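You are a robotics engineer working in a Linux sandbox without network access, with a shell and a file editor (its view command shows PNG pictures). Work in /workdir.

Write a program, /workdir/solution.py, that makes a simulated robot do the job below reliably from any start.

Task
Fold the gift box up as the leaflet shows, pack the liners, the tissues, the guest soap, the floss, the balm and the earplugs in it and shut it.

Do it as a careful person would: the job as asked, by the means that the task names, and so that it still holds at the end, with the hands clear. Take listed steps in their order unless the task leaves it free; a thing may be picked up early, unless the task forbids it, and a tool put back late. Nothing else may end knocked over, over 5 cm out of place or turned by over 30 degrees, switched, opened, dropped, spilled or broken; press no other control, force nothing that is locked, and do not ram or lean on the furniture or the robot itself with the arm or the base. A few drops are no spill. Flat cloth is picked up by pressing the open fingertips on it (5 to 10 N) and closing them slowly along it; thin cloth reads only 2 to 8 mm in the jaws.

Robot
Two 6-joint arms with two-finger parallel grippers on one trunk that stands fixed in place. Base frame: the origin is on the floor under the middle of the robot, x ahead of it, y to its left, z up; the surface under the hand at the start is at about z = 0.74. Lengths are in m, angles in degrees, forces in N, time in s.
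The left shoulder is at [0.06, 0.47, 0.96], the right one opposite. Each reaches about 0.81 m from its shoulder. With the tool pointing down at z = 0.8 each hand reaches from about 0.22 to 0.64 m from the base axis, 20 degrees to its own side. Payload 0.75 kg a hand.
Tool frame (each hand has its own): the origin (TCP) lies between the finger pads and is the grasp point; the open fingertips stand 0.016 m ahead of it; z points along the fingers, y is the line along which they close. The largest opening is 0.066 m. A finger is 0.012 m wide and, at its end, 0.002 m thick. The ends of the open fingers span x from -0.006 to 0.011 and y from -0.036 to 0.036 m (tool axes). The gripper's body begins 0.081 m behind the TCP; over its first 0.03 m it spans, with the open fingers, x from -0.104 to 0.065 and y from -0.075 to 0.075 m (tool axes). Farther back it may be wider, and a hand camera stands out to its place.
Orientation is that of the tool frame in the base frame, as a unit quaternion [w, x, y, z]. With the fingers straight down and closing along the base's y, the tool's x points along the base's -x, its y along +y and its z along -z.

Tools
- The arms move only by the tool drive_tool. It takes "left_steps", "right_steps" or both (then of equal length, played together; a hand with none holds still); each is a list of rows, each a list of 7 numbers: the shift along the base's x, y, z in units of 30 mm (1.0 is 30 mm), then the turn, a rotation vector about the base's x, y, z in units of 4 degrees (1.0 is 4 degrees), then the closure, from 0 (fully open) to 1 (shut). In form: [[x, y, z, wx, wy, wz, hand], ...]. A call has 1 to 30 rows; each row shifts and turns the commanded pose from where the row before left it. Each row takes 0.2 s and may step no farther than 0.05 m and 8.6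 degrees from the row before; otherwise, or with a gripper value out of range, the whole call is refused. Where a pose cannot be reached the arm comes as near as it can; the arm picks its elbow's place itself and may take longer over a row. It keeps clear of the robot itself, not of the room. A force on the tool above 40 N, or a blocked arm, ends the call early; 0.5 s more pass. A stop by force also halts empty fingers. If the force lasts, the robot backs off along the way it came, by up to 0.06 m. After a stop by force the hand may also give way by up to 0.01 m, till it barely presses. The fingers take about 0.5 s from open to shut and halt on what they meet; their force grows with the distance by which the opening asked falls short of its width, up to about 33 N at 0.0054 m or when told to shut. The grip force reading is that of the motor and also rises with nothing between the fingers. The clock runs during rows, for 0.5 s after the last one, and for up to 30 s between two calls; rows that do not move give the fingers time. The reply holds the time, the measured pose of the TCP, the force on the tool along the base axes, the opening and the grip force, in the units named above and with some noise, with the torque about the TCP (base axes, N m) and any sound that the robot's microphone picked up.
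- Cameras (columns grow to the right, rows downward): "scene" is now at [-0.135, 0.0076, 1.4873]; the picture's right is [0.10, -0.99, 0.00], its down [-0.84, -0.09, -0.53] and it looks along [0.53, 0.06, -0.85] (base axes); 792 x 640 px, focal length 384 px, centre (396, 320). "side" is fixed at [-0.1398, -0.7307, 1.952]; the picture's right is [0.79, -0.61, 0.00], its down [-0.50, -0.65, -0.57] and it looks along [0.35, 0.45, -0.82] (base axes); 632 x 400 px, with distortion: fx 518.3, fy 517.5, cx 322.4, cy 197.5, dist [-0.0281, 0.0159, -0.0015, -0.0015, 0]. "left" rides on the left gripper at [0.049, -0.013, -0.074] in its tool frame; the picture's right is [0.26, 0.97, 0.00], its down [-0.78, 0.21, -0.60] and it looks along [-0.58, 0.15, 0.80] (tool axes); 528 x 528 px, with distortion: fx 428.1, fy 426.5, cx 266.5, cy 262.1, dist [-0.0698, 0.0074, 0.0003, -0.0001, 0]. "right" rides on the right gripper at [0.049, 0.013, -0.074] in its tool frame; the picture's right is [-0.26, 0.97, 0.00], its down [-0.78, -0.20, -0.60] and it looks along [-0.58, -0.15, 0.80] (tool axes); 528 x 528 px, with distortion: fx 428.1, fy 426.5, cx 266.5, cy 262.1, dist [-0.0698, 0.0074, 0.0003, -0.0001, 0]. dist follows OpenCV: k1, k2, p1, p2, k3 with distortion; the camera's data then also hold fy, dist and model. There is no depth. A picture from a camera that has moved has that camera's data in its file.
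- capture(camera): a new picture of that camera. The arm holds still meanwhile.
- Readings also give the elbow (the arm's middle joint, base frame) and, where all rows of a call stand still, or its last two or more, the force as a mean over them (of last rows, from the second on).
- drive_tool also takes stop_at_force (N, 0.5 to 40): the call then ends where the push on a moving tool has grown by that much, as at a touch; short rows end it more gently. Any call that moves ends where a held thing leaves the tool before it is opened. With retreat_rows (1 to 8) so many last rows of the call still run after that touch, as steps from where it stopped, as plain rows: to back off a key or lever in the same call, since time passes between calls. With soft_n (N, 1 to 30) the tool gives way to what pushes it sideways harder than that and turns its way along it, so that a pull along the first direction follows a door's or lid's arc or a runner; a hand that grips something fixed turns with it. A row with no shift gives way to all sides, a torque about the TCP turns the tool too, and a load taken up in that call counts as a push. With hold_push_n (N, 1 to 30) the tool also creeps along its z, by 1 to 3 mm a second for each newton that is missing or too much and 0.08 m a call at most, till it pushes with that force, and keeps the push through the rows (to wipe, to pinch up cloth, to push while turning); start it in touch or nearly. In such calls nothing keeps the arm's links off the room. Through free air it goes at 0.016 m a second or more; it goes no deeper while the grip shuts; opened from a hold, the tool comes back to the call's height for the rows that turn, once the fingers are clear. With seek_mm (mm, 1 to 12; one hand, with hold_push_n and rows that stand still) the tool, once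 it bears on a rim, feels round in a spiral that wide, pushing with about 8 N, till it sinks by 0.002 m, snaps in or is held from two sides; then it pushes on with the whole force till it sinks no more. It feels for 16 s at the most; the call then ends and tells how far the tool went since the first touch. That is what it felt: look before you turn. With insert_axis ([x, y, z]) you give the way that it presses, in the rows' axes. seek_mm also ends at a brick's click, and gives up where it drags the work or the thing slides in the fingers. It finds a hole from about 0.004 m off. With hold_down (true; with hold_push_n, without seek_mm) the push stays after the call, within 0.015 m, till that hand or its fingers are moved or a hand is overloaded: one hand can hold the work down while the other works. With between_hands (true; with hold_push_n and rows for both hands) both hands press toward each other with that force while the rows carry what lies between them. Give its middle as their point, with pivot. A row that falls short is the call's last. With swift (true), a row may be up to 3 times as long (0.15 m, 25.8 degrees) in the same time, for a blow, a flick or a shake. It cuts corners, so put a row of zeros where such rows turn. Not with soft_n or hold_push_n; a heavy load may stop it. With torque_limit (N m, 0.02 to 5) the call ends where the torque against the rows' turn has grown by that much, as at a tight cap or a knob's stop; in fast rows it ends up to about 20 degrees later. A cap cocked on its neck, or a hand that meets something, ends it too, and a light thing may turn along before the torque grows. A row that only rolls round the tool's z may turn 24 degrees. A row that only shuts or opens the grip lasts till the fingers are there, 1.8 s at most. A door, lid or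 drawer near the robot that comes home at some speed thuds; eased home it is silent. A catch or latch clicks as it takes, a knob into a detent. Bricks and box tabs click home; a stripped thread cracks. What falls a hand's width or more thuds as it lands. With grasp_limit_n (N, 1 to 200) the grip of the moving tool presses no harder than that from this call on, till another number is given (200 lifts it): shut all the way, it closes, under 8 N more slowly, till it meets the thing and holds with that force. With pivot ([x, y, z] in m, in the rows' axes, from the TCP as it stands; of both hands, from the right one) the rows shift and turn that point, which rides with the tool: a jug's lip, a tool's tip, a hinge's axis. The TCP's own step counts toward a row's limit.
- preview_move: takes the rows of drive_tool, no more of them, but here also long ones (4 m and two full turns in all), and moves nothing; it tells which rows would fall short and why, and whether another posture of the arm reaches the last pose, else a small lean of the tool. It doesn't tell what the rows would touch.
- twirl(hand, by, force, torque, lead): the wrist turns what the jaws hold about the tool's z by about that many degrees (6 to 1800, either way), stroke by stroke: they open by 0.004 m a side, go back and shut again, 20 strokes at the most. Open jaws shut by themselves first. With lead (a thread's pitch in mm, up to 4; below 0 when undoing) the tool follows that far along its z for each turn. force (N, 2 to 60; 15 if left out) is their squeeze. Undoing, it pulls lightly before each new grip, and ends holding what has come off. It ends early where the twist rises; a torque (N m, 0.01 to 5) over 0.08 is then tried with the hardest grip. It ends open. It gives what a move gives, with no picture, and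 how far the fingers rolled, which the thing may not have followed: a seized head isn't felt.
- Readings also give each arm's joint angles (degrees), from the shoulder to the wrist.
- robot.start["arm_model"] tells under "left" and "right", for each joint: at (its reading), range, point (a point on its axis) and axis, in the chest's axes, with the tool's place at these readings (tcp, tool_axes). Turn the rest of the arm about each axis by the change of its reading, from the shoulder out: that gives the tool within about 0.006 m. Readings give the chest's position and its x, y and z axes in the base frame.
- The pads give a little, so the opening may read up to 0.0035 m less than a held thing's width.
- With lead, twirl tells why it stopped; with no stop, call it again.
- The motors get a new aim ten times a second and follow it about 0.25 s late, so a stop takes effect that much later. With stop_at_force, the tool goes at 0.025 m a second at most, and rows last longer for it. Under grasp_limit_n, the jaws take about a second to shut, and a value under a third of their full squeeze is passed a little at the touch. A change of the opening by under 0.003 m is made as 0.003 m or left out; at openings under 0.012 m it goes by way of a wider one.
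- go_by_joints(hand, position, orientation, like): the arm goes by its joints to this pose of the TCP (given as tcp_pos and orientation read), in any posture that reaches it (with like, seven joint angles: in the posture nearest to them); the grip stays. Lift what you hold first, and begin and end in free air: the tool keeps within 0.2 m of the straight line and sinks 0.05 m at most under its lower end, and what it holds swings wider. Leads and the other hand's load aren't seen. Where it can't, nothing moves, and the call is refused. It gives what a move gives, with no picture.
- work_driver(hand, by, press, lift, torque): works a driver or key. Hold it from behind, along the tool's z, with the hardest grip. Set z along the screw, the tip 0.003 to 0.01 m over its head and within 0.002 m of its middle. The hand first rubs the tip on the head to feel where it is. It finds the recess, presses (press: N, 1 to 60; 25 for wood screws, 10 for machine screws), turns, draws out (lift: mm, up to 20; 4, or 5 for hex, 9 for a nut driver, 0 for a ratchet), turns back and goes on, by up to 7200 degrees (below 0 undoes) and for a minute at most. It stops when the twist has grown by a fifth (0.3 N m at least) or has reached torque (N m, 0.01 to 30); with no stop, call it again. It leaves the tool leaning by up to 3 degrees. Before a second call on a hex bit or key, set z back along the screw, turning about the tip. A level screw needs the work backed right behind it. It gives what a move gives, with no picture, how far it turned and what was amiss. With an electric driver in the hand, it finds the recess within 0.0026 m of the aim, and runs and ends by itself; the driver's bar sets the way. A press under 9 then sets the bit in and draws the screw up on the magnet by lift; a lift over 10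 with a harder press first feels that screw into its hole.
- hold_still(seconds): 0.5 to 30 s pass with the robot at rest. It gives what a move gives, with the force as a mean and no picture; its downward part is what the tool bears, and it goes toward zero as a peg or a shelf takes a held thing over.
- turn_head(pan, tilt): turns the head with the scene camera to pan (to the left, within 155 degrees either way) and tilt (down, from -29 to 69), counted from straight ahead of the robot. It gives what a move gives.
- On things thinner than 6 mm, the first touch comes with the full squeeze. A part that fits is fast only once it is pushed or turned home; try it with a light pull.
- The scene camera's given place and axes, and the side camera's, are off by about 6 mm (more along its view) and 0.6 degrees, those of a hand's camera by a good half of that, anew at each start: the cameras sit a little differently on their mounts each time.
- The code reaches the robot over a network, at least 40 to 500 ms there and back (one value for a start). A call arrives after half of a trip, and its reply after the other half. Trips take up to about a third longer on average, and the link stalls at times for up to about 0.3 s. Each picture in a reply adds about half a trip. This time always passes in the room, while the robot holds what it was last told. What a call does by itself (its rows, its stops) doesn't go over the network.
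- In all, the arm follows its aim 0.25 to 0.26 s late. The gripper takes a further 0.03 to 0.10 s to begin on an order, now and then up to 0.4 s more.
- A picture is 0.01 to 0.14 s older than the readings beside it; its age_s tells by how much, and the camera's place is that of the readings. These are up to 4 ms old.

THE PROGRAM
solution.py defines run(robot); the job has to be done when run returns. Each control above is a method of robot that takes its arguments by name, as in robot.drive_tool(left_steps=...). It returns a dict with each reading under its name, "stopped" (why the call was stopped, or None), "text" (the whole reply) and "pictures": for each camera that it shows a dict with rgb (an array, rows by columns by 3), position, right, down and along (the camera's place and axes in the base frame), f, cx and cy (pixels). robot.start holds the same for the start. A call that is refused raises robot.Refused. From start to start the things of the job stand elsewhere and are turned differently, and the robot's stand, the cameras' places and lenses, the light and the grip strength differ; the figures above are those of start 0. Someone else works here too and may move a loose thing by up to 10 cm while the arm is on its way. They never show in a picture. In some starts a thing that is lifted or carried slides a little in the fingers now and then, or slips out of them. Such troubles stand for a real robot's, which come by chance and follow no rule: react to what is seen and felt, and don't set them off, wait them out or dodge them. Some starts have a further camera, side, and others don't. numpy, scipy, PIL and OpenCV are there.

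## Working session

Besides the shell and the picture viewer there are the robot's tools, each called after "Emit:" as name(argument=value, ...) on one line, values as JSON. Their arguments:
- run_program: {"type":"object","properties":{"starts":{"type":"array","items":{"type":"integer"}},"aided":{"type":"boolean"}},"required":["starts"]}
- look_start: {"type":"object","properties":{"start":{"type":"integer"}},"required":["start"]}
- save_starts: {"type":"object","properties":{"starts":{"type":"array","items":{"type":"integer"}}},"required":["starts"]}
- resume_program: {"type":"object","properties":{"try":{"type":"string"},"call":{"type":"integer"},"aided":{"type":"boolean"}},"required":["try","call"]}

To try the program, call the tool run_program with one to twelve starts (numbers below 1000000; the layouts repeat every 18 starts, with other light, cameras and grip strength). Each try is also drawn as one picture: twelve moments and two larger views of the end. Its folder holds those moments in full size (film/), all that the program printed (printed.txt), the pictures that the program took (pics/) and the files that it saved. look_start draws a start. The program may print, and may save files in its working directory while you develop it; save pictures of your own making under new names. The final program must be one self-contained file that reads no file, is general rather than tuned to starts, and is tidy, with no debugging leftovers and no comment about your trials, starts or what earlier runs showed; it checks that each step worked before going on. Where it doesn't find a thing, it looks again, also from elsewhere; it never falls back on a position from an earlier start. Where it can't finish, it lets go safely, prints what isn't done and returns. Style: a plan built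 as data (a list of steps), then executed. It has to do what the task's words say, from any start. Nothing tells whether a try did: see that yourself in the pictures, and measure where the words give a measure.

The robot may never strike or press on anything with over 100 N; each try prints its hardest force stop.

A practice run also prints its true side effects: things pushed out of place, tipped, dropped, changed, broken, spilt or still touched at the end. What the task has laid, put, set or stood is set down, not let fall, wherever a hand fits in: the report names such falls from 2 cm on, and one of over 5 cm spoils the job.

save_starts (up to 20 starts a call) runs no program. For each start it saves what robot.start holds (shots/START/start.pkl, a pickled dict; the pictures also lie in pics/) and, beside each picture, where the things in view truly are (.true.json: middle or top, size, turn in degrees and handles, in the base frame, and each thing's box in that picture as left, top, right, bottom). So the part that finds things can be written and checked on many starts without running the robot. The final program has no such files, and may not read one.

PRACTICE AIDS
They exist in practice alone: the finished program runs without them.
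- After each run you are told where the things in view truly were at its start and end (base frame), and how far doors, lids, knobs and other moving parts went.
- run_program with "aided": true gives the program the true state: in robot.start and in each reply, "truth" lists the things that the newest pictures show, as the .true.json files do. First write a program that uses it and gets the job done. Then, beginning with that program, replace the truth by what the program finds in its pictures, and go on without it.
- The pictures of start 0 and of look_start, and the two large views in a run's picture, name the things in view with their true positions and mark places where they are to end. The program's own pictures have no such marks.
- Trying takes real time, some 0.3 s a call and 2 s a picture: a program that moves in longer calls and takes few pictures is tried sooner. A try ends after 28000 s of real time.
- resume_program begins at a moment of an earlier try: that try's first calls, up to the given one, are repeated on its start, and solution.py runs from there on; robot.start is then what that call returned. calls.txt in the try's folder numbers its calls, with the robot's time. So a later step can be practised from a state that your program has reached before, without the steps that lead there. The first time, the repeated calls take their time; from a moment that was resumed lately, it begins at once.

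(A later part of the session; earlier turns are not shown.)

```bash
cd /workdir && cat src/f_ways.py && cat src/g_goods.py && cat src/i_plan.py
```

```text
# ------------------------------------------------------- the ways of the hands
# A way is a list of aims. Card springs back, so each crease is bent well past where it is to stay.

SIDE_WIDTH = 50.5 * MM
SIGN = {1: '+', -1: '-'}


def through(at, keys, counts):
    """The aims along straight stretches between rows of key values, so many to each stretch."""
    keys = np.array(keys, float)
    return [at(*(a + k / count * (b - a))) for a, b, count in zip(keys, keys[1:], counts) for k in range(1, count + 1)]


def pry_ways(box, push, peak=48):
    """The ways to press a finger's pad against the far side's edge as it lies flat, and to flick the side up by it."""
    crease = Crease(box, 'side+')

    def at(angle, beyond=0.0, radial=0.0, down=0.0):
        force = -radial * crease.radial(angle) + min(angle / 10, 2.5) * crease.tangent(angle) - down * UP
        R = hand_axes(box.pose.R[:, 0], crease.out * (10 - 0.2 * angle))
        return fingertip_at(crease.outside(angle, SIDE_WIDTH + beyond), R, 1, 0.064, force)

    start, last = at(0, 9 * MM), at(20, 10 * MM)
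    touch = [start.shifted(UP * 0.03), (start.shifted(UP * 0.01), 0.02), (at(0, 9 * MM, down=4), 0.004), (at(0, 0, 3, 4), 0.003), at(0, 0, push, 4)]
    flick = ([at(0, 0, push, 4)] * 2 + [at(angle, 0, push) for angle in span(0, peak, 6)]
             + [at(peak, 0, push), at(peak - 8, 0, push), at(peak - 16, 0, 5), at(peak - 22, 0, 1), last, last.shifted(UP * 0.04)])
    return touch, flick


def side_way(box, s, peak=147):
    """Takes a side by its raised edge, bends it over as far as it goes, and keeps it pressed there for a while."""
    name = 'side' + SIGN[s]
    crease, first = Crease(box, name, -0.01), box.folds[name]

    def at(angle, share=1.0):
        R = hand_axes(box.pose.R[:, 0], crease.out * np.interp(angle, [40, 90], [2, 12]))
        if angle < 80:
            point = crease.outside(angle, SIDE_WIDTH) - 11 * MM * UP
            point[2] = max(point[2], TABLE + MM)
        else:
            point = crease.outside(angle, SIDE_WIDTH - 10 * MM)
        force = np.interp(angle, [0, 90], [2, 4.5]) * crease.tangent(angle) - np.interp(angle, [30, 70], [4, 0]) * crease.radial(angle)
        return fingertip_at(point, R, s, np.interp(angle, [70, 125], [0.055, 0.02]), force * share)

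    start, last = at(first, 0).shifted(crease.out * 0.012), at(70, 0)
    return ([start.shifted(UP * 0.04), (start, 0.01), (at(first), 0.004)] + [at(angle) for angle in span(first, peak, 7)]
            + [at(peak, share=4)] * 58 + [at(peak)] + [at(angle, 0) for angle in span(peak, 70, 9)] + [last.shifted(UP * 0.05)])


def ear_way(box, arm, end, s, peak=135):
    """Takes an ear's far end between the fingers, low down, and turns it past square."""
    name = end + ' ear' + SIGN[s]
    crease, first = Crease(box, name, s * 0.111), box.folds[name]
    sense = np.sign(crease.axis @ UP)
    finger = 1 if name == 'front ear-' else sense       # the one that keeps the wrist within its range
    lean = [0, 13, 13, 0] if finger != sense else [0] * 4       # keeps the depth camera off the other hand

    def at(angle, back=0.0, force=0.0):
        skew = np.interp(angle, [-3, 60, 140], [-3, 60, utmost]) - angle
        R = hand_axes(-finger * crease.tangent(angle + skew) * [1, 1, 0]) @ rot_y(-np.interp(angle, [0, 25, 70, 105], lean))
        point = crease.outside(angle, 0.046) - (back + abs(np.sin(np.radians(skew))) * TIP_WIDTH / 2) * crease.tangent(angle)
        return fingertip_at(point, R, finger, 0.013 + 2 * back + 0.0003 * max(skew, 0), force * crease.tangent(angle))

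    for utmost in range(118, 90, -3):
        if arm.follows([at(peak)]):
            break
    start, last = at(first, (9 - 0.1 * min(first, 0)) * MM).shifted(0.03 * sense * crease.axis * [1, 1, 0]), at(65, 9 * MM)
    return ([start.shifted(UP * 0.045), (start, 0.012)]
            + [at(angle, force=np.interp(angle, [0, 140], [0.5, 2])) for angle in span(first, peak, 8)] + [at(peak, force=2)]
            + [at(angle) for angle in span(peak, 85, 14)] + [last, last.shifted(UP * 0.055)])


def squeeze_way(box, end, s, first=50):
    """Sweeps a folded ear on with one finger and squeezes it flat against its side."""
    outboard = s * box.pose.R[:, 0]
    R = hand_axes(box.pose.R[:, 0] * (1 if end == 'front' else -1))

    def at(angle, back=0.0, force=0.0):
        crease = Crease(box.changed({'side' + SIGN[s]: np.interp(angle, [70, 150], [84, 95])}), end + ' ear' + SIGN[s], s * 0.131)
        ahead = crease.tangent(angle)
        pad = crease.outside(angle, 0.039) - ahead * (back + np.abs(ahead @ R) @ [9 * MM, 4 * MM, 0]) + outboard * 4 * MM
        gap = (crease.origin - pad) @ outboard + np.interp(angle, [105, 135], [22, 3]) * MM
        return fingertip_at(pad, R, -np.sign(R[:, 1] @ outboard), max(gap, 0.013), force * ahead * abs(ahead @ R[:, 0]))

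    start, last = at(first, 5 * MM), at(85, 5 * MM)
    return ([start.shifted(UP * 0.035), (start, 0.012)] + [at(angle, force=3) for angle in span(first, 165, 9)]
            + [at(175).opened(0)] * 7 + [at(angle) for angle in span(160, 95, 13)] + [last, last.shifted(UP * 0.05)])


def side_grip(box, arm, s, along, lean):
    """The aim, with open fingers, at which they would close on an upright side; the wrist leans toward the front."""
    frame = box.changed({'side' + SIGN[s]: 89}).frames()['side' + SIGN[s]]
    R = hand_axes(box.pose.R[:, 0] * -arm.side, box.pose.R[:, 1] * lean)
    return fingertip_at(frame([s * 0.126, along, CARD / 2]), R, gap=0.04)


def tilt_ways(box, name, grip, peak):
    """From a grip on the far side, tips the floor up about the crease of a panel that the other hand keeps flat.
    The first way ends where the crease is slack again, the second lays the box down."""
    crease, own = Crease(box, name), Crease(box, 'side+')
    give = 0.6 * crease.axis @ own.axis     # where both creases run alike, the far one spares the wrist some of the turn

    def at(angle, force=0.0):
        pose = about(crease.origin, crease.axis, -angle) @ about(own.origin, own.axis, give * angle) @ grip.pose
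        return Aim(pose, 0.0, force * (turn(crease.axis, -angle) @ UP))

    return ([grip.shifted(UP * 0.05), (grip, 0.015)] + [at(0)] * 4 + [at(angle, min(angle / 10, 2)) for angle in span(0, peak, 5)]
            + [at(peak, 2)] * 9 + [at(angle) for angle in span(peak, peak / 2, 6)],
            [at(angle) for angle in span(peak / 2, 0, 5)] + [grip] * 3 + [grip.shifted(UP * 0.07)])


def curl_way(box):
    """With one fingertip on the front wall and the other finger under the inner wall's edge, rolls the wall top far over."""
    front, rim = box.folds['front'], box.folds['rim'] + box.folds['inner']
    forward = box.pose.R[:, 1]

    def at(front, rim, slope, wider, raised, force):
        frames = box.changed({'front': front, 'rim': rim, 'inner': 0}).frames()
        point = frames['front']([-0.01, 0.117, CARD + raised * MM])
        R = hand_axes(forward, forward * (90 - slope))
        gap = (frames['inner']([0, 0.1823, 0]) - point) @ R[:, 1] + wider * MM
        return fingertip_at(point, R, -1, min(gap, OPENING), -UP * force)

    slope = max(63, front + rim + 25)
    keys = [[front, rim, slope, 12, 6, 0], [front, rim, slope, 0, 0, 3], [front - 8, 85, 134, 0, 0, 7], [15, 131, 146, 0, 0, 5]]
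    start, last = at(*keys[0]), at(front - 8, 72, 105, 22, 5, 0)
    return ([start.backed(0.03), (start, 0.015)] + through(at, keys, (2, 12, 7)) + [at(*keys[-1])] * 8
            + [at(front - 8, 85, 125, 4, 0, 2), last, last.shifted(UP * 0.07)])


def lock_ways(box):
    """Leans the curled inner wall over with one finger, stands the front wall up with the other, and presses the
    inner wall down over the ears till the hand stands astride the two walls."""
    across, forward = box.pose.R[:, 0], box.pose.R[:, 1]

    def at(front, rim, inner, radius, wider, inward, down):
        state = box.changed({'front': front, 'rim': rim, 'inner': inner})
        point = Crease(state, 'inner').outside(inner, radius * MM)
        lean = np.interp(front + rim + inner, [75, 140, 147, 185, 230, 270], [44, 51, 50, 17, 6, 0])
        R = hand_axes(forward, forward * lean - across * np.interp(lean, [0, 25], [23, 8]))
        wall = Crease(state, 'front')
        normal = -wall.tangent(front)
        gap = (wall.outside(front, 0) - point) @ normal / (R[:, 1] @ normal) + wider * MM
        rise = UP - 0.33 * forward      # the outer finger keeps above a plane that rises over the tray
        gap = min(gap, (rise @ (point - box.pose.p) + 0.022) / -(rise @ R[:, 1]))
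        return fingertip_at(point, R, -1, np.clip(gap, 0, OPENING), -inward * forward - down * UP)

    front = box.folds['front']
    leaned = max(44, front + 15)
    keys = [[front, box.folds['rim'], box.folds['inner'], 24, 30, 0, 0], [leaned, 139 - leaned, 3, 35, 14, 1, 1], [leaned + 2, 137 - leaned, 3, 34, 0, 1, 1],
            [64, 80, 2, 35, 0, 3, 0], [83, 64, 0, 38, 0, 2, 0], [88, 84, 8, 39, 3, 0, 4], [89, 88, 20, 40, 5, 0, 12]]
    start = at(*keys[0]).shifted(forward * 0.012)
    way = through(at, keys, (8, 3, 4, 3, 4, 3))
    down = [at(90, 95, inner, 42, 4, 0, np.interp(inner, [35, 62], [15, 7])).opened(0.026) for inner in span(22, 62, 5)]
    return [start.shifted(UP * 0.03), (start, 0.015)] + way[:8], way[8:], down + [astride_aim(box, 0.029).pushing(-UP * 6).opened(0.026)] * 3


def astride_aim(box, gap, roll=0.0):
    """The aim with one fingertip at the foot of the front wall and the other on the floor before the inner wall."""
    R = turn(box.pose.R[:, 0], -roll) @ hand_axes(box.pose.R[:, 1], -box.pose.R[:, 0] * 23)
    return fingertip_at(box.pose([0, 0.078, CARD + MM]), R, 1, gap, -UP * 2)


def front_grip(box):
    """The aim, with open fingers, at which they would close on the double wall."""
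    return fingertip_at(box.pose([0, 0.072, 0.028]), hand_axes(box.pose.R[:, 1], -box.pose.R[:, 0] * 20), gap=0.032)


def flap_aim(box, gap=0.0, pull=0.0, depth=18):
    """The aim that has the flap's edge straight between the fingers."""
    frame = box.frames()['flap']
    R = np.array([np.cross(frame.R[:, 2], frame.R[:, 1]), frame.R[:, 2], frame.R[:, 1]]).T
    return Aim(Pose(frame([0, -0.3123 + depth * MM, CARD / 2]) - R @ (FINGERTIP * [1, 0, 1]), R), gap, -pull * R[:, 2])


def raise_ways(box, grip, tip=20, peak=101):
    """One hand, at its grip on a side, tips the box forward; the other takes the flap, which has come off the table,
    and swings the back wall up by it. The ways to tip, to take, and of both hands while it swings."""
    first = box.folds['back'] - 3

    def tipped(angle):
        return about(box.pose([0, HALF_DEPTH, 0]), box.pose.R[:, 0], -angle)

    def at(angle, back, pull=0.0, press=0.0):
        return flap_aim(Box(tipped(angle) @ box.pose, {**box.folds, 'back': back}), pull=pull, depth=22)

    def held(angle, back=0.0, pull=0.0, press=0.0):
        return Aim(tipped(angle) @ grip.pose, 0.0, -UP * press - at(angle, back, pull).push)

    start, last = at(tip - 2, first).opened(OPENING), at(0, 50).opened(0.05)
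    keys = [[tip - 2, first, 0, 0], [tip - 2, first, 6, 0], [0, 28, 6, 5], [0, 42, 2, 8], [0, peak, 2, 8], [0, peak, 2, 8], [0, 50, 0, 8]]
    counts = (2, 8, 3, 9, 2, 6)
    return ([(grip, 0.015)] + [held(0)] * 4 + [held(angle) for angle in span(0, tip, 3)],
            [start.backed(0.05), (start, 0.015)] + [start.opened(0)] * 4,
            through(held, keys, counts), through(at, keys, counts) + [last] * 3 + [last.backed(0.05)])


def wing_ways(box, s, slope, peak=140):
    """Takes a wing's front corner between the fingers and rolls it over toward the lid."""
    name = 'wing' + SIGN[s]
    first = box.folds[name]

    def at(angle, slope=slope, gap=0.0):
        frame = box.sloped(slope).changed({name: angle}).frames()[name]
        along = frame.R @ rot_z(s * np.interp(angle, [50, 135], [0, 21])) @ [0, 1, 0]
        closing = -s * frame.R[:, 2]
        R = np.array([np.cross(closing, along), closing, along]).T
        return Aim(Pose(frame([s * 0.128, -0.241, CARD / 2]) - R @ [FINGERTIP[0], 0, 0.009], R), gap)

    start, last = at(first, box.slope, 0.056), at(78, gap=0.03)
    return ([start.backed(0.05), (start, 0.015)] + [start.opened(0)] * 4,
            [at(angle) for angle in span(first, peak, 7)] + [at(peak)] * 3 + [at(angle) for angle in span(peak, 78, 7)] + [last] * 3 + [last.backed(0.06)])


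def wing_squeeze_ways(box, s):
    """With one finger under the lid, sweeps a standing wing on with the other and squeezes it toward the lid."""
    name = 'wing' + SIGN[s]
    crease, lid = Crease(box, name, -0.227), box.frames()['lid'].R
    R = np.array([s * lid[:, 0], -s * lid[:, 2], lid[:, 1]]).T

    def at(inward, height, below, force):
        pad = crease.origin - crease.out * inward * MM + crease.inward * height * MM
        gap = (height + below) * MM + CARD / 2
        return Aim(Pose(pad - R @ [0, -s * gap / 2, FINGERTIP[2]], R), gap, -crease.out * force)

    first = -21 - 41 * np.cos(np.radians(box.folds[name]))
    keys = [[first, 24, 24, 0], [2, 25, 23, 2], [5, 25, 4, 3], [5, 25, 4, 3], [35, 20, 2, 4], [35, 12, 0, 2]]
    start, last = at(*keys[0]), at(-15, 30, 15, 0)
    return [start.backed(0.05), (start, 0.015)], through(at, keys, (4, 2, 3, 7, 2)) + [at(*keys[-1])] * 10 + [at(22, 27, 3, 0), last, last.backed(0.06)]


def flap_ways(box, slope=20, peak=140):
    """Takes the flap between the fingers and swings it over."""
    def at(angle, gap=0.0):
        return flap_aim(box.sloped(slope).changed({'flap': angle}), gap)

    start, last = flap_aim(box, 0.05), at(peak / 2, 0.04)
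    return ([start.backed(0.05), (start, 0.015)] + [start.opened(0)] * 4,
            [at(angle) for angle in span(box.folds['flap'], peak, 6)] + [at(peak)] * 6
            + [at(angle) for angle in span(peak, peak / 2, 6)] + [last] * 3 + [last.backed(0.05)])


def corner_aim(box, slope, flap, wider, skew=None, push=(0, 0, 0)):
    """The aim that has one fingertip on the lid and the other on the flap, astride the crease between them."""
    frames = box.sloped(slope).changed({'flap': flap}).frames()
    rear, front = frames['lid']([0, -0.2395, 0]), frames['flap']([0, -0.2975, 0])
    across = box.pose.R[:, 0]
    closing = unit(front - rear) if skew is None else turn(across, -skew) @ -frames['lid'].R[:, 1]
    R = turn(closing, -np.interp(slope, [60, 150], [0, 22])) @ np.array([-across, closing, -np.cross(across, closing)]).T
    gap = np.clip(np.linalg.norm(front - rear) + wider * MM, 0, OPENING)
    return Aim(Pose(rear - R @ [FINGERTIP[0], -gap / 2, FINGERTIP[2]], R), gap, push)


def shut_ways(box):
    """Lifts the lid, pinches the flap far in, lowers the lid by stages with the flap behind the front wall, lets the flap go,
    and presses the lid down."""
    first, flap, forward = box.slope, box.folds['flap'], box.pose.R[:, 1]
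    raised = max(78, first + 4)
    ready = max(100, raised + 12)

    def at(*shape, **options):
        return corner_aim(box, *shape, **options)

    def around(slope):
        return at(slope, flap, 40, np.interp(slope, [24, 78], [76, flap / 2 - 1]))

    lift = [around(first - 3).backed(0.05), (around(first - 3), 0.015)] + [around(slope) for slope in span(first, raised, 4)]
    pinch = ([at(raised, flap, 8), at(raised, flap, 0)] + [at(np.interp(angle, [flap, 130], [raised, raised + 10]), angle, -2) for angle in span(flap, 130, 8)]
             + [at(slope, 130, -2, push=forward * 2) for slope in span(raised + 10, ready, 4)])
    stops = [ready] + [slope for slope in (120, 132, 151) if slope > ready] + [170]
    lower = [[at(slope, 130, -2, push=forward) for slope in span(*stage, 4)] for stage in zip(stops, stops[1:])]
    free = [(171, 125, -2)] + [(171, 112, 0)] * 2 + [(172, 98, 2, 35)] * 3
    press = [(174, 96, 10, 12)] * 2 + [(177, 93, 10, -3)] * 2 + [(180, 90, 10, -10)] * 3
    return lift, pinch, lower, *([at(*key, push=-UP * 3) for key in keys] for keys in (free, press))

# ---------------------------------------------------------------- the goods
# A good's frame: origin in the middle of its foot, x along the width by which it is taken, y along its length.

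class Good:
    """One of the goods: its size and its place in the box (mm), and the colour of its wrapping or else of its label."""

    def __init__(self, size, place, hues, saturation, brightness, label=0):
        self.size, self.place = np.array(size) * MM, np.array([*place, 3]) * MM
        self.hues, self.saturation, self.brightness, self.label = hues, saturation, brightness, label * MM

    def likeness(self, picture):
        """How much each pixel looks like it, from 0 to 1."""
        hue, saturation, brightness = picture.colours
        like = (np.clip((np.ptp(self.hues) / 2 - np.abs(wrap(hue - np.mean(self.hues)))) / 5 + 0.5, 0, 1)
                * np.clip(4 * (saturation / self.saturation - 1) + 0.5, 0, 1) * (self.brightness[0] < brightness) * (brightness < self.brightness[1]))
        lettering = int(0.022 * picture.focal[0] / (picture.pose.p[2] - TABLE)) | 1
        return cv2.morphologyEx(like.astype(np.float32), cv2.MORPH_CLOSE, np.ones((lettering, lettering)))

    def template(self, yaw, slant, half=50):
        """Its look from above in mm: for its coloured top, against what lies around its sides, which show at a slant."""
        extent = [self.label] * 2 if self.label else self.size[:2]
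        top = np.array([[-1, -1], [1, -1], [1, 1], [-1, 1]]) * extent / MM / 2 @ rot_z(yaw)[:2, :2].T + half
        template = np.zeros((2 * half + 1,) * 2, np.float32)
        outline = cv2.convexHull(np.round(16 * np.vstack([top, top + (not self.label) * slant * self.size[2] / MM])).astype(np.int32))
        cv2.polylines(template, [outline], True, -1, 12, shift=4)
        cv2.fillConvexPoly(template, outline, 0.3, shift=4)
        cv2.fillConvexPoly(template, np.round(16 * top).astype(np.int32), 1, shift=4)
        return template / template[template > 0].sum()


GOODS = {'liners': Good((35, 46, 25), (54, -25), (-50, -13), 0.095, (1.05, 9)),
         'tissues': Good((35, 46, 25), (0, -34), (-195, -145), 0.075, (0.75, 9)),
         'guest soap': Good((36, 50, 20), (-54, -36), (36, 72), 0.11, (0.6, 9)),
         'floss': Good((42, 42, 17), (0, 17), (115, 160), 0.06, (0.35, 9), label=27),
         'balm': Good((41, 41, 19), (54, 23), (-2, 16), 0.18, (0.6, 9), label=27),
         'earplugs': Good((34, 48, 24), (-54, 19), (-75, -15), 0.075, (0.1, 0.72))}
TRAY_SIZE = np.array([170, 250, 12]) * MM


def search_tray(picture):
    hue, saturation, brightness = picture.colours
    slate = (brightness > 0.25) & (brightness < 0.7) & (np.abs(wrap(hue + 130)) < 45) & (saturation > 0.012)
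    mask = np.pad(np.ones(np.round(TRAY_SIZE[1::-1] / CELL).astype(int), np.uint8), 6)
    evidence = np.where(slate, 1.0, np.where((brightness > 0.7) & (saturation < 0.05), -1.0, 0.0))
    return search_shape(picture, evidence, mask, -(np.array(mask.shape[::-1]) - 1) * CELL / 2, np.arange(-90, 90, 3.0))


def find_good(good, pictures, near=None):
    """A good's pose in the pictures, anywhere on the table or near a point, and how well they show it, up to 1."""
    likes, top = [good.likeness(picture) for picture in pictures], TABLE + CARD + good.size[2]
    if near is None:
        xs, ys, width = np.arange(0.12, 0.66, CELL), np.arange(-0.4, 0.55, CELL), int((good.label or good.size[0]) / CELL)
        plans = [picture.from_above(like, xs, ys, top) for picture, like in zip(pictures, likes)]
        _, _, _, (column, row) = cv2.minMaxLoc(sum(cv2.blur(plan, (width,) * 2) - cv2.blur(plan, (3 * width,) * 2) for plan in plans))
        near = np.array([xs[column], ys[row]])
    xs, ys = near[:2, None] + np.arange(-75, 76) * MM
    plans = [picture.from_above(like, xs, ys, top) for picture, like in zip(pictures, likes)]
    slants = [(picture.pose.p[:2] - near[:2]) / (picture.pose.p[2] - TABLE) for picture in pictures]
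    best = (-np.inf, None, 0.0)
    for yaw in np.arange(0, 90 if good.label else 180, 2.5):
        scores = np.array([cv2.matchTemplate(plan, good.template(yaw, slant), cv2.TM_CCORR) for plan, slant in zip(plans, slants)])
        _, score, _, (column, row) = cv2.minMaxLoc(scores.sum(0))
        if score > best[0]:
            best = (score, Pose((xs[column + 50], ys[row + 50], TABLE + CARD), rot_z(yaw)), scores[:, row, column].max())
    return best[1:]


def block_points(size, pitch=7 * MM):
    """Points all through a block that stands on its origin."""
    return np.stack(np.meshgrid(*[span(-size[i] / 2, size[i] / 2, pitch) for i in (0, 1)], span(0, size[2], pitch)), -1).reshape(-1, 3)


def lies_inside(box, pose):
    x, y, _ = box.pose.inverse()(pose.p)
    return abs(x) < 0.083 and -0.06 < y < 0.053


def free_place(box, name, others):
    """A good's own place in the box or, where another has got into it, the nearest one with room for the fingers."""
    good = GOODS[name]
    taken = cKDTree(box.pose.inverse()(np.vstack([box.pose([1, 1, 0]), *others]))[:, :2])
    footprint = block_points((good.size + [0.018, 0, 0]) * [1, 1, 0])[:, :2]
    spots = [good.place] + [np.array([x, y, 3]) * MM for x in range(-60, 61, 5) for y in range(-35, 36, 5)]
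    return box.pose @ Pose(max(spots, key=lambda spot: 50 * min(taken.query(footprint + spot[:2])[0].min(), 0.004) - np.linalg.norm(spot - good.place)))


def good_grip(pose, lean, flip, gap):
    """The aim at which the fingers stand low on either side of a good, the wrist leaning along its length."""
    return fingertip_at(pose([0, -0.00012 * lean, 7 * MM]), hand_axes(flip * pose.R[:, 0], pose.R[:, 1] * lean), gap=gap)


def carrying_aims(arm, name, pose, place, obstacles, limit):
    """The grip on a good and the aim that sets it down, within reach and with the most room.
    The hand keeps short of a limit in x, which rises like a leaning board."""
    width, length, _ = GOODS[name].size
    obstacles = cKDTree(obstacles)

    def room(aim):
        if not arm.follows([aim, aim.backed(0.07), aim.shifted(UP * 0.075)]) or arm.slack(aim.pose) < 0.012:
            return -np.inf
        points = hand_points(aim)
        body = points[:len(GRIPPER_POINTS)]
        return min(obstacles.query(body, distance_upper_bound=0.03)[0].min() / 0.018,
                   obstacles.query(points[len(body):], distance_upper_bound=0.03)[0].min() / 0.008, deck_clearance(points) / 0.015,
                   (limit + 0.57 * (points[:, 2] - TABLE) - points[:, 0]).min() / 0.015 + 1, (body[:, 2].min() - TABLE) / 0.02, 1.0)

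    best = (-np.inf, None)
    for flip, lean in itertools.product((1, -1), range(0, 41, 5)):
        takes = [good_grip(pose @ Pose(R=rot_z(yaw)), lean, flip, min(width + spare, OPENING))
                 for yaw in range(0, 360, {'balm': 20, 'floss': 90}.get(name, 180)) for spare in (0.02, 0.012)]
        take = max(takes, key=lambda aim: room(aim) + 20 * aim.gap - 0.0005 * abs(arm.joints_for(aim.pose)[5]))
        for tilt in (0, 5, 10, 15):
            tipped = about(place([0, length / 2, 0]), place.R[:, 0], -tilt)
            put = Aim(tipped @ good_grip(place, lean, flip, 0).pose, width + 0.006)
            score = min(room(take), room(put)) - 0.012 * tilt - 0.003 * lean
            if score > best[0]:
                best = (score, (take, put))
    if best[0] < -0.1:
        raise Trouble(f'the {name} cannot be reached')
    return best[1]


# ----------------------------------------------------------------- the plan

Step = namedtuple('Step', 'words action arguments done needs', defaults=[()])


def folded(name, low, high=115):
    return lambda job: low <= job.box.folds[name] <= high


def is_doubled(job):
    return job.box.folds['front'] > 83 and job.box.folds['rim'] + job.box.folds['inner'] > 160


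def is_shut(job):
    return job.box.slope > 176.5 and all(folded(name, 68)(job) for name in ('back', 'flap', 'wing+', 'wing-'))


def make_plan():
    ends = ((1, 'far'), (-1, 'near'))
    plan = [Step('find the box and the tray', Job.survey, (), lambda job: job.box is not None)]
    for (s, end), action in zip(ends, (Job.pry_side, Job.raise_side)):
        lift = Step(f'lift the {end} side off the table', action, (), folded('side' + SIGN[s], 6))
        plan += [lift, Step(f'fold the {end} side up', Job.fold_side, (s,), folded('side' + SIGN[s], 78), [lift])]
    plan += [Step(f'fold the {end} {wall} ear in', Job.fold_ear, (wall, s), folded(f'{wall} ear' + SIGN[s], 80, 125))
             for s, end in ends[::-1] for wall in ('back', 'front')]
    curl = Step('fold the wall top over', Job.curl_top, (), folded('rim', 35, 125))
    double = Step('stand the front wall up and turn the inner wall down', Job.double_front, (), is_doubled, [curl])
    plan += [Step('bend the front wall up', Job.raise_front, (), folded('front', 17)), curl, double,
             Step('press the inner wall down till its tabs click', Job.press_tabs, (), lambda job: job.locked, [double]),
             Step('bend the back wall up', Job.raise_back, (), lambda job: job.box.slope > 22)]
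    plan += [Step(f'fold the {end} wing in', Job.fold_wing, (s,), folded('wing' + SIGN[s], 86.5)) for s, end in ends]
    plan += [Step('fold the flap in', Job.fold_flap, (), folded('flap', 62))]
    packing = [Step(f'pack the {name}', Job.pack, (name,), lambda job, name=name: name in job.packed) for name in GOODS]
    lower = Step('lower the lid, wings and flap inside', Job.shut, (), lambda job: job.box.slope > 160, packing)
    return plan + packing + [lower, Step('press the lid shut', Job.press_lid, (), is_shut, [lower])]


def carry_out(job, step):
    """Works at a step till it is seen to be done, first making good what it needs. Tells whether it is done."""
    for attempt in range(TRIES):
        if step.done(job):
            return True
        if not all(carry_out(job, need) for need in step.needs):
            return False
        job.attempt = attempt
        try:
            step.action(job, *step.arguments)
        except (Trouble, job.robot.Refused) as trouble:
            print(f'{step.words}: {trouble}')
            if not job.recover():
                return False
    return step.done(job)


def run(robot):
    job, plan = Job(robot), make_plan()
    for number, step in enumerate(plan):
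        if not carry_out(job, step):
            print('Not done: ' + '; '.join(left.words for left in plan[number:]))
            return
    print('The box is folded, packed and shut.')
```

```bash
cd /workdir && cat src/x_dev.py probe.py mk.sh lg; cat src/b_arms.py
```

```text
# ---- development harness
import pickle, os, time, sys
np.set_printoptions(precision=1, suppress=True, linewidth=200)
_log = None
def log(*a):
    global _log
    _log = _log or open('log.txt', 'w')
    _log.write(' '.join(map(str, a)) + '\n'); _log.flush()

class Counting:
    def __init__(self, robot, n=0):
        self.robot, self.n, self.start, self.Refused, self.truth = robot, n, robot.start, robot.Refused, None
    def __getattr__(self, name):
        def call(**k):
            r = getattr(self.robot, name)(**k); self.n += 1
            if 'truth' in r: self.truth = r['truth']
            odd = [l for l in r.get('text', '').splitlines() if not re.match(r'(clock|left|right|chest|head pan|stops so far)', l)]
            big = ['%s%s' % (k[0], np.round(r[k + '_wrist_force']).astype(int)) for k in ('left', 'right') if np.linalg.norm(r.get(k + '_wrist_force', 0)) > 33]
            if big and name == 'drive_tool': log('   F#%d' % self.n, *big)
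            if odd and name != 'capture': log('   #%d %s:' % (self.n, name), ' | '.join(odd)[:300])
            return r
        return call

def unplain(o):
    if isinstance(o, tuple) and len(o) and isinstance(o[0], str) and o[0] == 'Pose': return Pose(o[1], o[2])
    if isinstance(o, tuple) and len(o) and isinstance(o[0], str) and o[0] == 'Box': return Box(unplain(o[1]), o[2])
    if isinstance(o, tuple) and len(o) and isinstance(o[0], str) and o[0] == 'Aim': return Aim(unplain(o[1]), o[2], o[3])
    if isinstance(o, dict): return {k: unplain(v) for k, v in o.items()}
    return o

SHORT = {'front wall': 'front', 'wall top': 'rim', 'inner wall': 'inner', 'back wall': 'back', 'lid': 'lid', 'lid flap': 'flap'}
for _w, _s in (('left', '+'), ('right', '-')):
    SHORT.update({_w + ' side': 'side' + _s, _w + ' front ear': 'front ear' + _s, _w + ' back ear': 'back ear' + _s, _w + ' lid wing': 'wing' + _s})

def tip(arm, finger=0):
    return arm.pose([FINGERTIP[0], finger * arm.gap / 2, FINGERTIP[2]])

def box_from_truth(T, box):
    folds = {SHORT[n[9:]]: t['now'] for n, t in T.items() if 'now' in t}
    new = box.changed(folds); b = T.get('gift box')
    if b:
        pts = [(SHORT[n[9:]], np.array(t['centre'])) for n, t in T.items() if 'now' in t]
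        fr = Box(Pose(), new.folds).frames()
        def mid(n): o = PANELS[n][3]; return fr[n]((o.min(0) + o.max(0)) / 2)
        pts = [(mid(n), c) for n, c in pts if n in ('front', 'back', 'lid', 'flap', 'side+', 'side-', 'rim')] + [(np.zeros(3), np.array(b['centre']))] * 2
        y0 = wrap(b['yaw'] + 180)
        x = least_squares(lambda v: np.r_[np.concatenate([(on_table(*v)(m) - c)[:2] / MM for m, c in pts]), v[2] - y0], [*b['centre'][:2], y0], loss='soft_l1').x
        new.pose = on_table(*x)
    return new, folds

def good_from_truth(t):
    return Pose((*t['centre'][:2], t['foot_top_z'][0]), rot_z(t['yaw'] - (0 if t['name'] == 'floss' else 90)))

def clearance(a, b):
    A, B = hand_points(a), hand_points(b)
    C = np.vstack([A, B]); C2 = C[(C[:, 1] > -.25) & (C[:, 1] < .05)]
    return round(cKDTree(A).query(B, distance_upper_bound=.1)[0].clip(0, .1).min() / MM), round(deck_clearance(C) / MM), round((.54 + .577 * (C2[:, 2] - TABLE) - C2[:, 0]).min(initial=.1) / MM)

def plain(o):
    if isinstance(o, Pose): return ('Pose', o.p, o.R)
    if isinstance(o, Aim): return ('Aim', plain(o.pose), o.gap, o.push)
    if isinstance(o, Box): return ('Box', plain(o.pose), o.folds)
    if isinstance(o, dict): return {k: plain(v) for k, v in o.items()}
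    return o

def show_folds(f): return ' '.join('%s %.0f' % (k.replace('front ear', 'fe').replace('back ear', 'be'), v) for k, v in f.items() if abs(v) > 0.5)

class Watching:
    """Logs clearances, stops and records pictures."""
    check = True
    def move(self, ways, **o):
        if self.check:
            n = max(len(w) for w in ways.values()); cs = []; prev = None
            for i in range(n):
                g = lambda arm: aim_of(ways[arm][min(i, len(ways[arm]) - 1)]) if arm in ways else arm.aim
                now = (g(self.left), g(self.right)); prev = prev or (self.left.aim, self.right.aim)
                k = int(max(a.pose.gap(b.pose)[0] for a, b in zip(prev, now)) / .05) + 1
                cs.append(np.min([clearance(*[a.toward(b, (m + 1) / k) for a, b in zip(prev, now)]) for m in range(k)], 0)); prev = now
            cs = np.array(cs)
            if cs[:, 0].min() < 22 or cs.min() < 8: log('   CLOSE hands/deck', cs.min(0), 'at', cs.argmin(0), 'of', n, 'in', self.where())
            for arm, w in ways.items():
                bad = [i for i, a in enumerate(w) if not arm.reaches(aim_of(a).pose)]
                if bad: log('   UNREACHABLE', arm.name, bad, 'of', len(w), 'in', self.where())
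        self.body.move(ways, **o)
    def where(self):
        import traceback
        return '/'.join(f.name for f in traceback.extract_stack()[-6:-2] if f.name not in ('run', 'carry_out', '<module>', 'dev_run'))

class DevJob(Watching, Job):
    check = False
    offset = Pose()
    def __init__(self, robot):
        Job.__init__(self, Counting(robot)); self.T = {}; self.shots = []
    def picture(self, arm=None):
        p = Job.picture(self, arm); self.T.update({t['name']: t for t in self.robot.truth or []}); self.shots.append(p); return p
    def record(self, kind, pictures, **more):
        pics = [dict(png=cv2.imencode('.png', p.rgb.astype(np.uint8))[1].tobytes(), pose=plain(p.pose), arm=p.arm and p.arm.name, focal=p.focal, grey=p.grey, centre=p.centre, dist=p.dist) for p in pictures]
        goods = {n: (self.offset @ good_from_truth(self.T[n])) for n in GOODS if n in self.T}
        pickle.dump(dict(kind=kind, pics=pics, goods=plain(goods), T=dict(self.T), tray=plain(self.tray), hands={a.name: plain(Aim(a.pose, a.gap)) for a in (self.left, self.right)}, **plain(more)), open('see_%03d.pkl' % self.robot.n, 'wb'))
    def survey(self):
        Job.survey(self)
        if self.T:
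            true, _ = box_from_truth(self.T, self.box); self.offset = self.box.pose @ true.pose.inverse()
            log('surveyed', self.box.pose.p[:2] / MM, round(yaw_of(self.box.pose), 1), 'off', (self.box.pose.p - true.pose.p)[:2] / MM, round(yaw_of(self.offset), 1), 'tray', self.tray.p[:2] / MM, round(yaw_of(self.tray)), '\n  ', self.left.errors, '\n  ', self.right.errors, 'scene', to_vector(self.scene_error.R), self.scene_error.p / MM)
        self.record('survey', self.shots[-1:], true=self.box)
    def truth_now(self):
        true, folds = box_from_truth(self.T, self.box); true.pose = self.offset @ true.pose
        return true, folds
    def see(self, expected=None):
        self.T = {}; self.shots = []; Job.see(self, expected)
    def make_out(self, pictures, expected):
        prior = self.box; t = time.process_time(); fit = Job.make_out(self, pictures, expected); t = time.process_time() - t
        b = fit.box; true, fresh = box_from_truth(self.T, b); true.pose = self.offset @ true.pose if 'gift box' in self.T else b.pose
        for p in pictures: p.pose = p.believed
        self.record('box', pictures, prior=prior, expected=expected, true=true, fresh=list(fresh), fit=b, locked=self.locked)
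        short = lambda n: n.replace('front ear', 'fe').replace('back ear', 'be')
        miss = (b.pose.p - true.pose.p)[:2] / MM
        log('  see #%d t%.0f q%.2f%s' % (self.robot.n, self.body.reply['clock'], fit.share, ' %.0fs' % t * (t > 2.5)), '%.0f,%.0f,%.0f' % (*b.pose.p[:2] / MM, yaw_of(b.pose)), ('OFF%s' % miss) * int(np.abs(miss).max() > 2.5),
            *['%s %.0f%s' % (short(n), v, '(%.0f!)' % fresh[n] if n in fresh and abs(fresh[n] - v) > 3.5 else '') for n, v in b.folds.items()
              if (n in expected and len(expected) < 8) or abs(v - prior.folds[n]) > 4 or abs(fresh.get(n, v) - v) > 5])
        return fit
    def find_goods(self, wanted):
        self.shots = []
        try: Job.find_goods(self, wanted)
        finally:
            self.record('goods', self.shots[-2:], true=self.box, found=self.goods)
            bad = ['%s%s' % (n, np.round((p.p - (self.offset @ good_from_truth(self.T[n])).p)[:2] / MM)) for n, p in self.goods.items() if n in self.T and p.gap(self.offset @ good_from_truth(self.T[n]))[0] > .005]
            log('  goods #%d t%.0f in %d' % (self.robot.n, self.body.reply['clock'], len(self.packed)), *['MISSING ' + n for n in GOODS if n not in self.goods], *bad,
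                *([np.round(self.box.pose.inverse()(self.goods[wanted].p)[:2] / MM)] if wanted in self.packed and wanted in self.goods else []))
    def moved_since(self, name):
        motion = Job.moved_since(self, name); self.record('hover', self.shots[-1:], name=name, true=self.box)
        if not motion: log('  NOT AT HOVER', name)
        return motion
    def note(self, tag, cams=(None,), only=(), arms='lr'):
        L, R = self.left, self.right; self.T = {}
        for c in cams: self.picture(c)
        b, f = self.truth_now()
        I = lambda v: np.round(v).astype(int)
        log('    ', tag, '#%d' % self.robot.n, *['%s e%s F%s g%.0f/%.0f' % (a.name[0], I((a.pose.p - a.aim.pose.p) / MM), I(a.force), a.gap / MM, a.aim.gap / MM) for a in (L, R) if a.name[0] in arms], '|', I((b.pose.p - self.box.pose.p)[:2] / MM), round(yaw_of(b.pose) - yaw_of(self.box.pose)), show_folds({n: v for n, v in f.items() if not only or n in only}), '\n')
        return b
    def save(self, name):
        S = dict(n=self.robot.n, clicks=self.body.clicks, arms={k: dict(a.__dict__) for k, a in self.body.arms.items()}, job={k: getattr(self, k) for k in ('box', 'tray', 'scene_error', 'goods', 'offset', 'greys', 'packed')})
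        pickle.dump(plain(S), open('%s.state' % name, 'wb'))

def resume(robot, path, kind=DevJob):
    S = unplain(pickle.load(open('/workdir/runs/' + path + '.state', 'rb')))
    j = kind(robot); j.robot.n = S['n']; j.body.clicks = S.get('clicks', 2 * S['job'].pop('locked', 0)); j.__dict__.update(S['job'])
    for k, a in j.body.arms.items(): a.__dict__.update(S['arms'][k])
    return j

def dev_run(job, first=0, last=99):
    global print
    print = log
    for i, step in list(enumerate(make_plan()))[first:last]:
        log('== %d %s (#%d)' % (i, step.words, job.robot.n)); job.save('s%02d' % i)
        if not carry_out(job, step._replace(action=getattr(type(job), step.action.__name__))): log(' GAVE UP'); job.save('end'); return
    job.save('s%02d' % (i + 1)); log('END #%d' % job.robot.n)

def revive(robot, run, state, see):
    """State from a step's start, brought up to date with the robot as it stands."""
    j = resume(robot, run + '/' + state); j.body.take(robot.start); j.robot.n = see
    j.box = unplain(pickle.load(open('/workdir/runs/%s/see_%03d.pkl' % (run, see), 'rb'))['fit'])
    for a in j.body.arms.values(): a.sure = False; a.told = a.forward(a.joints); j.body.start_afresh(a); a.aim.gap = OPENING
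    j.lift(j.left, j.right)
    return j
class Probe(DevJob):
    fine = False
    def brief(self, tag, only, arm, extra=''):
        self.T = {}; self.picture(); b, f = self.truth_now(); I = lambda v: np.round(v).astype(int)
        log('    ~%s #%d e%s F%s g%.0f' % (tag, self.robot.n, I((arm.pose.p - arm.aim.pose.p) / MM), I(arm.force), arm.gap / MM), I((b.pose.p - self.box.pose.p)[:2] / MM), round(yaw_of(b.pose) - yaw_of(self.box.pose)),
            show_folds({n: f[n] for n in only if n in f}), extra)
    def move(self, ways, **o):
        where = self.where(); n = max(map(len, ways.values())); LOCK = ('front', 'rim', 'inner', 'front ear+', 'front ear-')
        if self.fine and (where.endswith('double_front/work/against') or where.endswith('double_front') and n > 20):
            cuts = (0, 4, 6, 8, 10) if n < 20 else (0, 3, 7, 10, 14, 17, 99)
            for a, b in zip(cuts, cuts[1:]):
                DevJob.move(self, {arm: way[a:b] or way[-1:] for arm, way in ways.items()}, **o); self.brief('k%d' % b, LOCK, self.left)
            return
        DevJob.move(self, ways, **o)
        if where.endswith('double_front') and n > 20 or where.endswith('double_front/work/against') or where.endswith('press_tabs/press'): self.brief('lock', LOCK, self.left)
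        if where.endswith('squeeze_walls') and 'grasp_limit_n' in o: log('    g%.1f' % (self.left.gap / MM))
        if where.endswith('shut') and self.right in ways: self.brief('', ('back', 'lid', 'flap'), self.right)
#!/bin/bash
cd /workdir; cat src/[a-w]*_*.py src/x_dev.py $1 > solution.py; python3 -c "import solution"
#!/bin/bash
# lg [n newest runs]: short logs
for d in $(ls -d /workdir/runs/* | sort | tail -${1:-1}); do echo "#### $(basename $d)"; grep -v '^   \[' $d/log.txt | sed -e 's/; the commanded pose is now the measured one//' -e 's/ (the readings are from after the stop)//' -e 's/the force on the tool passed its limit/FORCE/' | sed -e 's/an arm was stopped/STOP/' | awk '/^==/{printf "\n%s %s %s:", $1,$2,$NF; next} {sub(/^ +see /," | "); printf "%s", $0} END{print ""}' | tr -s ' ' | cut -c1-${W:-900}; done

# -------------------------------------------------------------------- arms

UPPER_ARM = np.array([0.0596, 0.0, 0.3])
FOREARM, WRIST_TO_TCP = 0.3, 0.1998
JOINT_RANGE = np.array([[-175, 175], [-104, 70], [2, 178], [-175, 175], [-105, 126], [-175, 175]])
SAG = np.array([0.0, 0.21, 0.09, 1.1, 0.9, 0.0])           # degrees per N m of gravity load
FRICTION = np.array([0.19, 0.38, 0.42, 0.22, 0.28, 0.2])   # dead band in degrees, unloaded
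FRICTION_PER_LOAD = np.array([0.0, 0.12, 0.0, 0.0, 0.0, 0.0])
FLEX = np.array([0.0, 0.0, 0.0, 0.25, 0.3, 0.0])           # unread bending, degrees per N m
YIELD = np.array([0.37, 0.22, 0.12, 0.65, 0.5, 1.0])       # degrees per N m that the hand exerts
OPENING = 0.066
FINGERTIP = np.array([2.6, 33.1, 16.5]) * MM               # middle of an open finger's end


class Aim:
    """What a hand is to do: its pose, the gap of its fingers, and the force with which it pushes."""

    def __init__(self, pose, gap, push=(0, 0, 0)):
        self.pose, self.gap, self.push = pose, gap, np.array(push, float)

    def toward(self, other, share):
        return Aim(self.pose.toward(other.pose, share), other.gap, self.push + share * (other.push - self.push))

    def shifted(self, by):
        return Aim(self.pose.shifted(by), self.gap, self.push)

    def backed(self, distance):
        return self.shifted(-distance * self.pose.R[:, 2])

    def pushing(self, push):
        return Aim(self.pose, self.gap, push)

    def opened(self, gap):
        return Aim(self.pose, gap, self.push)

    def rows_to(self, other, step, swing):
        distance, angle = self.pose.gap(other.pose)
        return max(1, int(np.ceil(max(distance / step, angle / swing, np.linalg.norm(other.push - self.push) / 4) - 1e-6)))


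class Arm:
    """One arm's kinematics, the errors of its readings, and what it was last told."""

    def __init__(self, name):
        self.name = name
        self.side = s = 1 if name == 'left' else -1
        self.shoulder = np.array([0.06, 0.47 * s, 0.96])
        axes = [[0.2558 * s, 0.9667, 0], [-0.7755, 0.2052 * s, -0.597], [-0.5771, 0.1526 * s, 0.8023]]
        self.drawn_mount = Pose((0.0485, -0.0129 * s, -0.0741), Rotation.from_matrix(np.transpose(axes)).as_matrix())
        self.errors = np.zeros(17)      # joint offsets; camera turn and shift; base shift and tilt (degrees, mm)
        self.joints = np.zeros(6)       # as last read
        self.told = Pose()              # the commanded pose, in the robot's own terms
        self.sure = False               # whether that pose is known exactly
        self.aim = Aim(Pose(), OPENING)
        self.meant = np.zeros(6)        # joint angles that the last command was to bring about
        self.drift = np.zeros(6)        # the way each joint last moved
        self.gap = OPENING
        self.force = np.zeros(3)

    def chain(self, q):
        """Points on the joints' axes, the axes, and the tool's pose."""
        s = self.side
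        R = rot_z(-s * q[0])
        axes = [np.array([0, 0, -s]), R[:, 1], R[:, 1]]
        R = R @ rot_y(q[1])
        elbow = self.shoulder + R @ UPPER_ARM
        R = R @ rot_y(q[2])
        wrist = elbow + FOREARM * R[:, 2]
        axes.append(-s * R[:, 2])
        R = R @ rot_z(-s * q[3])
        axes.append(R[:, 1])
        R = R @ rot_y(q[4]) @ rot_z(-s * q[5])
        axes.append(-s * R[:, 2])
        points = np.array([self.shoulder, self.shoulder, elbow, wrist, wrist, wrist])
        return points, np.array(axes), Pose(wrist + WRIST_TO_TCP * R[:, 2], R)

    def forward(self, q):
        return self.chain(q)[2]

    def inverse(self, pose):
        """Elbow-up joint angles for a pose; one out of reach gives the arm stretched as far as keeps its elbow up."""
        s = self.side
        w = pose.p - WRIST_TO_TCP * pose.R[:, 2] - self.shoulder
        a, b = np.linalg.norm(UPPER_ARM), FOREARM
        d = min(np.linalg.norm(w), a + b - 0.004)
        heading = np.degrees(np.arctan2(w[1], w[0]))
        upper = np.arctan2(np.hypot(w[0], w[1]), w[2]) - np.arccos((a * a + d * d - b * b) / (2 * a * d))
        fore = np.degrees(upper + np.pi - np.arccos((a * a + b * b - d * d) / (2 * a * b)))
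        lift = np.degrees(upper - np.arctan2(UPPER_ARM[0], UPPER_ARM[2]))
        M = (rot_z(heading) @ rot_y(fore)).T @ pose.R
        roll = np.degrees(np.arctan2(M[1, 2], M[0, 2]))
        bend = np.degrees(np.arccos(np.clip(M[2, 2], -1, 1)))
        spin = np.degrees(np.arctan2(M[2, 1], -M[2, 0]))
        return np.array([-s * heading, lift, fore - lift, -s * roll, bend, -s * spin])

    def slack(self, pose):
        """How much farther the arm could stretch at this pose."""
        wrist = pose.p - WRIST_TO_TCP * pose.R[:, 2]
        return np.linalg.norm(UPPER_ARM) + FOREARM - np.linalg.norm(wrist - self.shoulder)

    def loads(self, q):
        """Gravity's torque on each joint."""
        points, axes, tool = self.chain(q)
        shoulder, elbow, wrist = points[1], points[2], points[3]
        places = np.array([0.3 * shoulder + 0.7 * elbow, 0.65 * elbow + 0.35 * wrist, 0.15 * elbow + 0.85 * wrist,
                           wrist + 0.05 * tool.R[:, 2], wrist + 0.115 * tool.R[:, 2]])
        weights = 9.81 * np.array([0.79, 0.32, 0.41, 0.115, 0.55])
        torques = np.zeros(6)
        for j in range(1, 6):
            lever = weights[j - 1:] @ (places[j - 1:] - points[j])
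            torques[j] = axes[j][1] * lever[0] - axes[j][0] * lever[1]
        return torques

    def true_pose(self, q, errors=None):
        errors = self.errors if errors is None else errors
        return self.base(errors) @ self.forward(q + errors[:6] + FLEX * self.loads(q))

    def base(self, errors):
        return Pose(self.shoulder + errors[12:15] * MM, from_vector([*errors[15:], 0])) @ Pose(-self.shoulder)

    def mount(self, errors=None):
        errors = self.errors if errors is None else errors
        return Pose(self.drawn_mount.p + errors[9:12] * MM, from_vector(errors[6:9]) @ self.drawn_mount.R)

    def joints_for(self, pose):
        """The readings at which the tool truly has this pose."""
        q = self.inverse(self.base(self.errors).inverse() @ pose)
        return q - self.errors[:6] - FLEX * self.loads(q)

    def reaches(self, pose, margin=2.0):
        q = self.joints_for(pose)
        inside = np.all(q > JOINT_RANGE[:, 0] + margin) and np.all(q < JOINT_RANGE[:, 1] - margin)
        return bool(inside and self.slack(pose) > 0.004 and q[4] > 5)

    def follows(self, aims):
        """Whether the arm can go through these aims without turning its wrist over."""
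        rolls = [self.joints_for(aim.pose)[5] for aim in aims]
        return all(self.reaches(aim.pose) for aim in aims) and np.abs(np.diff(rolls)).max(initial=0) < 90

    @property
    def pose(self):
        return self.true_pose(self.joints)

    def command_for(self, aim):
        """The command that brings an aim about against sag, friction and the arm's give."""
        q = self.joints_for(aim.pose)
        moves = np.abs(q - self.meant) > 0.03
        self.drift = np.where(moves, np.sign(q - self.meant), self.drift)
        self.meant = np.where(moves, q, self.meant)
        load = self.loads(q)
        points, axes, tool = self.chain(q)
        effort = np.cross(axes, tool(FINGERTIP * [1, 0, 1]) - points) @ aim.push
        return self.forward(q + self.drift * (FRICTION + FRICTION_PER_LOAD * np.abs(load)) - SAG * load + YIELD * effort)

    def way_to(self, aim, height):
        """A way through free air to a place over an aim, with the TCP no lower than a height."""
        start, end = [Aim(Pose([*a.pose.p[:2], max(a.pose.p[2], height)], a.pose.R), a.gap) for a in (self.aim, aim)]
        first, last = self.joints_for(start.pose), self.joints_for(end.pose)
        shares = np.linspace(0, 1, int(np.abs(last - first)[3:].max() > 70) * 4 + 2)[1:-1]
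        between = [Aim(Pose(start.toward(end, share).pose.p, self.true_pose(first + share * (last - first)).R), end.gap) for share in shares]
        return [start] * int(start.pose.p[2] > self.aim.pose.p[2] + MM) + between + [end]

    def read(self, reply):
        w, x, y, z = reply[self.name + '_orientation']
        pose = Pose(reply[self.name + '_tcp_pos'], Rotation.from_quat([x, y, z, w]).as_matrix())
        self.joints = self.refined(np.delete(np.array(reply[self.name + '_joint angles'], float), 2), pose)
        self.gap = reply[self.name + '_finger_gap']
        self.force = np.array(reply[self.name + '_wrist_force'], float)

    def refined(self, q, pose):
        """Joint angles near q that give the tool's reading, which has more digits than theirs."""
        for _ in range(2):
            points, axes, tool = self.chain(q)
            jacobian = np.vstack([np.cross(axes, tool.p - points).T * np.pi / 180 / MM, axes.T * 2])
            miss = np.r_[(pose.p - tool.p) / MM, to_vector(pose.R @ tool.R.T) * 2]
            q = q + np.linalg.solve(jacobian.T @ jacobian + 0.01 * np.eye(6), jacobian.T @ miss)
        return q


class Body:
    """Moves both arms through true poses."""

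    def __init__(self, robot):
        self.robot = robot
        self.arms = {name: Arm(name) for name in ('left', 'right')}
        self.left, self.right = self.arms['left'], self.arms['right']
        self.reply, self.clicks = None, 0
        self.take(robot.start)

    def take(self, reply):
        self.reply = reply
        self.clicks += reply.get('text', '').count('click')
        for arm in self.arms.values():
            arm.read(reply)
        return reply

    def send_to(self, arm, pose):
        """A move by the joints, after which the commanded pose is known exactly."""
        x, y, z, w = Rotation.from_matrix(pose.R).as_quat()
        self.take(self.robot.go_by_joints(hand=arm.name, position=[float(v) for v in pose.p],
                                          orientation=[float(v) for v in (w, x, y, z)]))
        arm.told, arm.sure = pose, True
        self.start_afresh(arm)

    @staticmethod
    def start_afresh(arm):
        arm.aim, arm.meant, arm.drift = Aim(arm.pose, arm.aim.gap), arm.joints.copy(), np.zeros(6)

    def move(self, ways, step=0.03, swing=6.5, **options):
        """Takes the hands through their aims side by side. An aim may be given as (aim, step) for its own pace."""
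        stages, last = [], {arm: arm.aim for arm in ways}
        for i in range(max(len(way) for way in ways.values())):
            legs = {}
            for arm, way in ways.items():
                aim = way[i] if i < len(way) else last[arm]
                legs[arm] = (last[arm], *(aim if isinstance(aim, tuple) else (aim, step)))
            count = max(start.rows_to(end, pace, swing) for start, end, pace in legs.values())
            stages += [{arm: start.toward(end, k / count) for arm, (start, end, _) in legs.items()} for k in range(1, count + 1)]
            last = stages[-1]
        for _ in range(4):
            stages = self.play(stages, options)
            if not stages:
                return
        raise Trouble('the card keeps slipping from the fingers')

    def play(self, stages, options):
        """Drives through the stages. Gives those that are left where the fingers merely lost touch with something."""
        rows, owners = {arm: [] for arm in stages[0]}, []
        for i, stage in enumerate(stages):
            owners += [i] * self.add_rows(rows, stage)
        for begin in range(0, len(owners), 30):
            reply = self.take(self.robot.drive_tool(**{arm.name + '_steps': rows[arm][begin:begin + 30] for arm in rows}, **options))
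            why = reply['stopped'] or next((line for line in reply['text'].splitlines() if 'out of reach' in line), None)
            if why:
                for arm in self.arms.values():
                    arm.told, arm.sure = arm.forward(arm.joints), False
                row = re.search(r'row (\d+)', why)
                if not row or 'left the tool' not in why:
                    raise Trouble('an arm was stopped: ' + why)
                left = stages[owners[min(begin + int(row.group(1)) - 1, len(owners) - 1)]:]
                return [{**{arm: arm.aim for arm in self.arms.values()}, **stage} for stage in left]
        return []

    @staticmethod
    def add_rows(rows, aims):
        commands = {arm: arm.command_for(aim) for arm, aim in aims.items()}
        count = max(int(max(np.divide(arm.told.gap(command), (0.048, 8.4)))) + 1 for arm, command in commands.items())
        for arm, command in commands.items():
            shift = (command.p - arm.told.p) / 0.03 / count
            swing = to_vector(command.R @ arm.told.R.T) / 4 / count
            closure = np.clip(1 - aims[arm].gap / OPENING, 0, 1)
            rows[arm] += [[float(v) for v in (*shift, *swing, closure)]] * count
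            arm.told, arm.aim = command, aims[arm]
        return count
```

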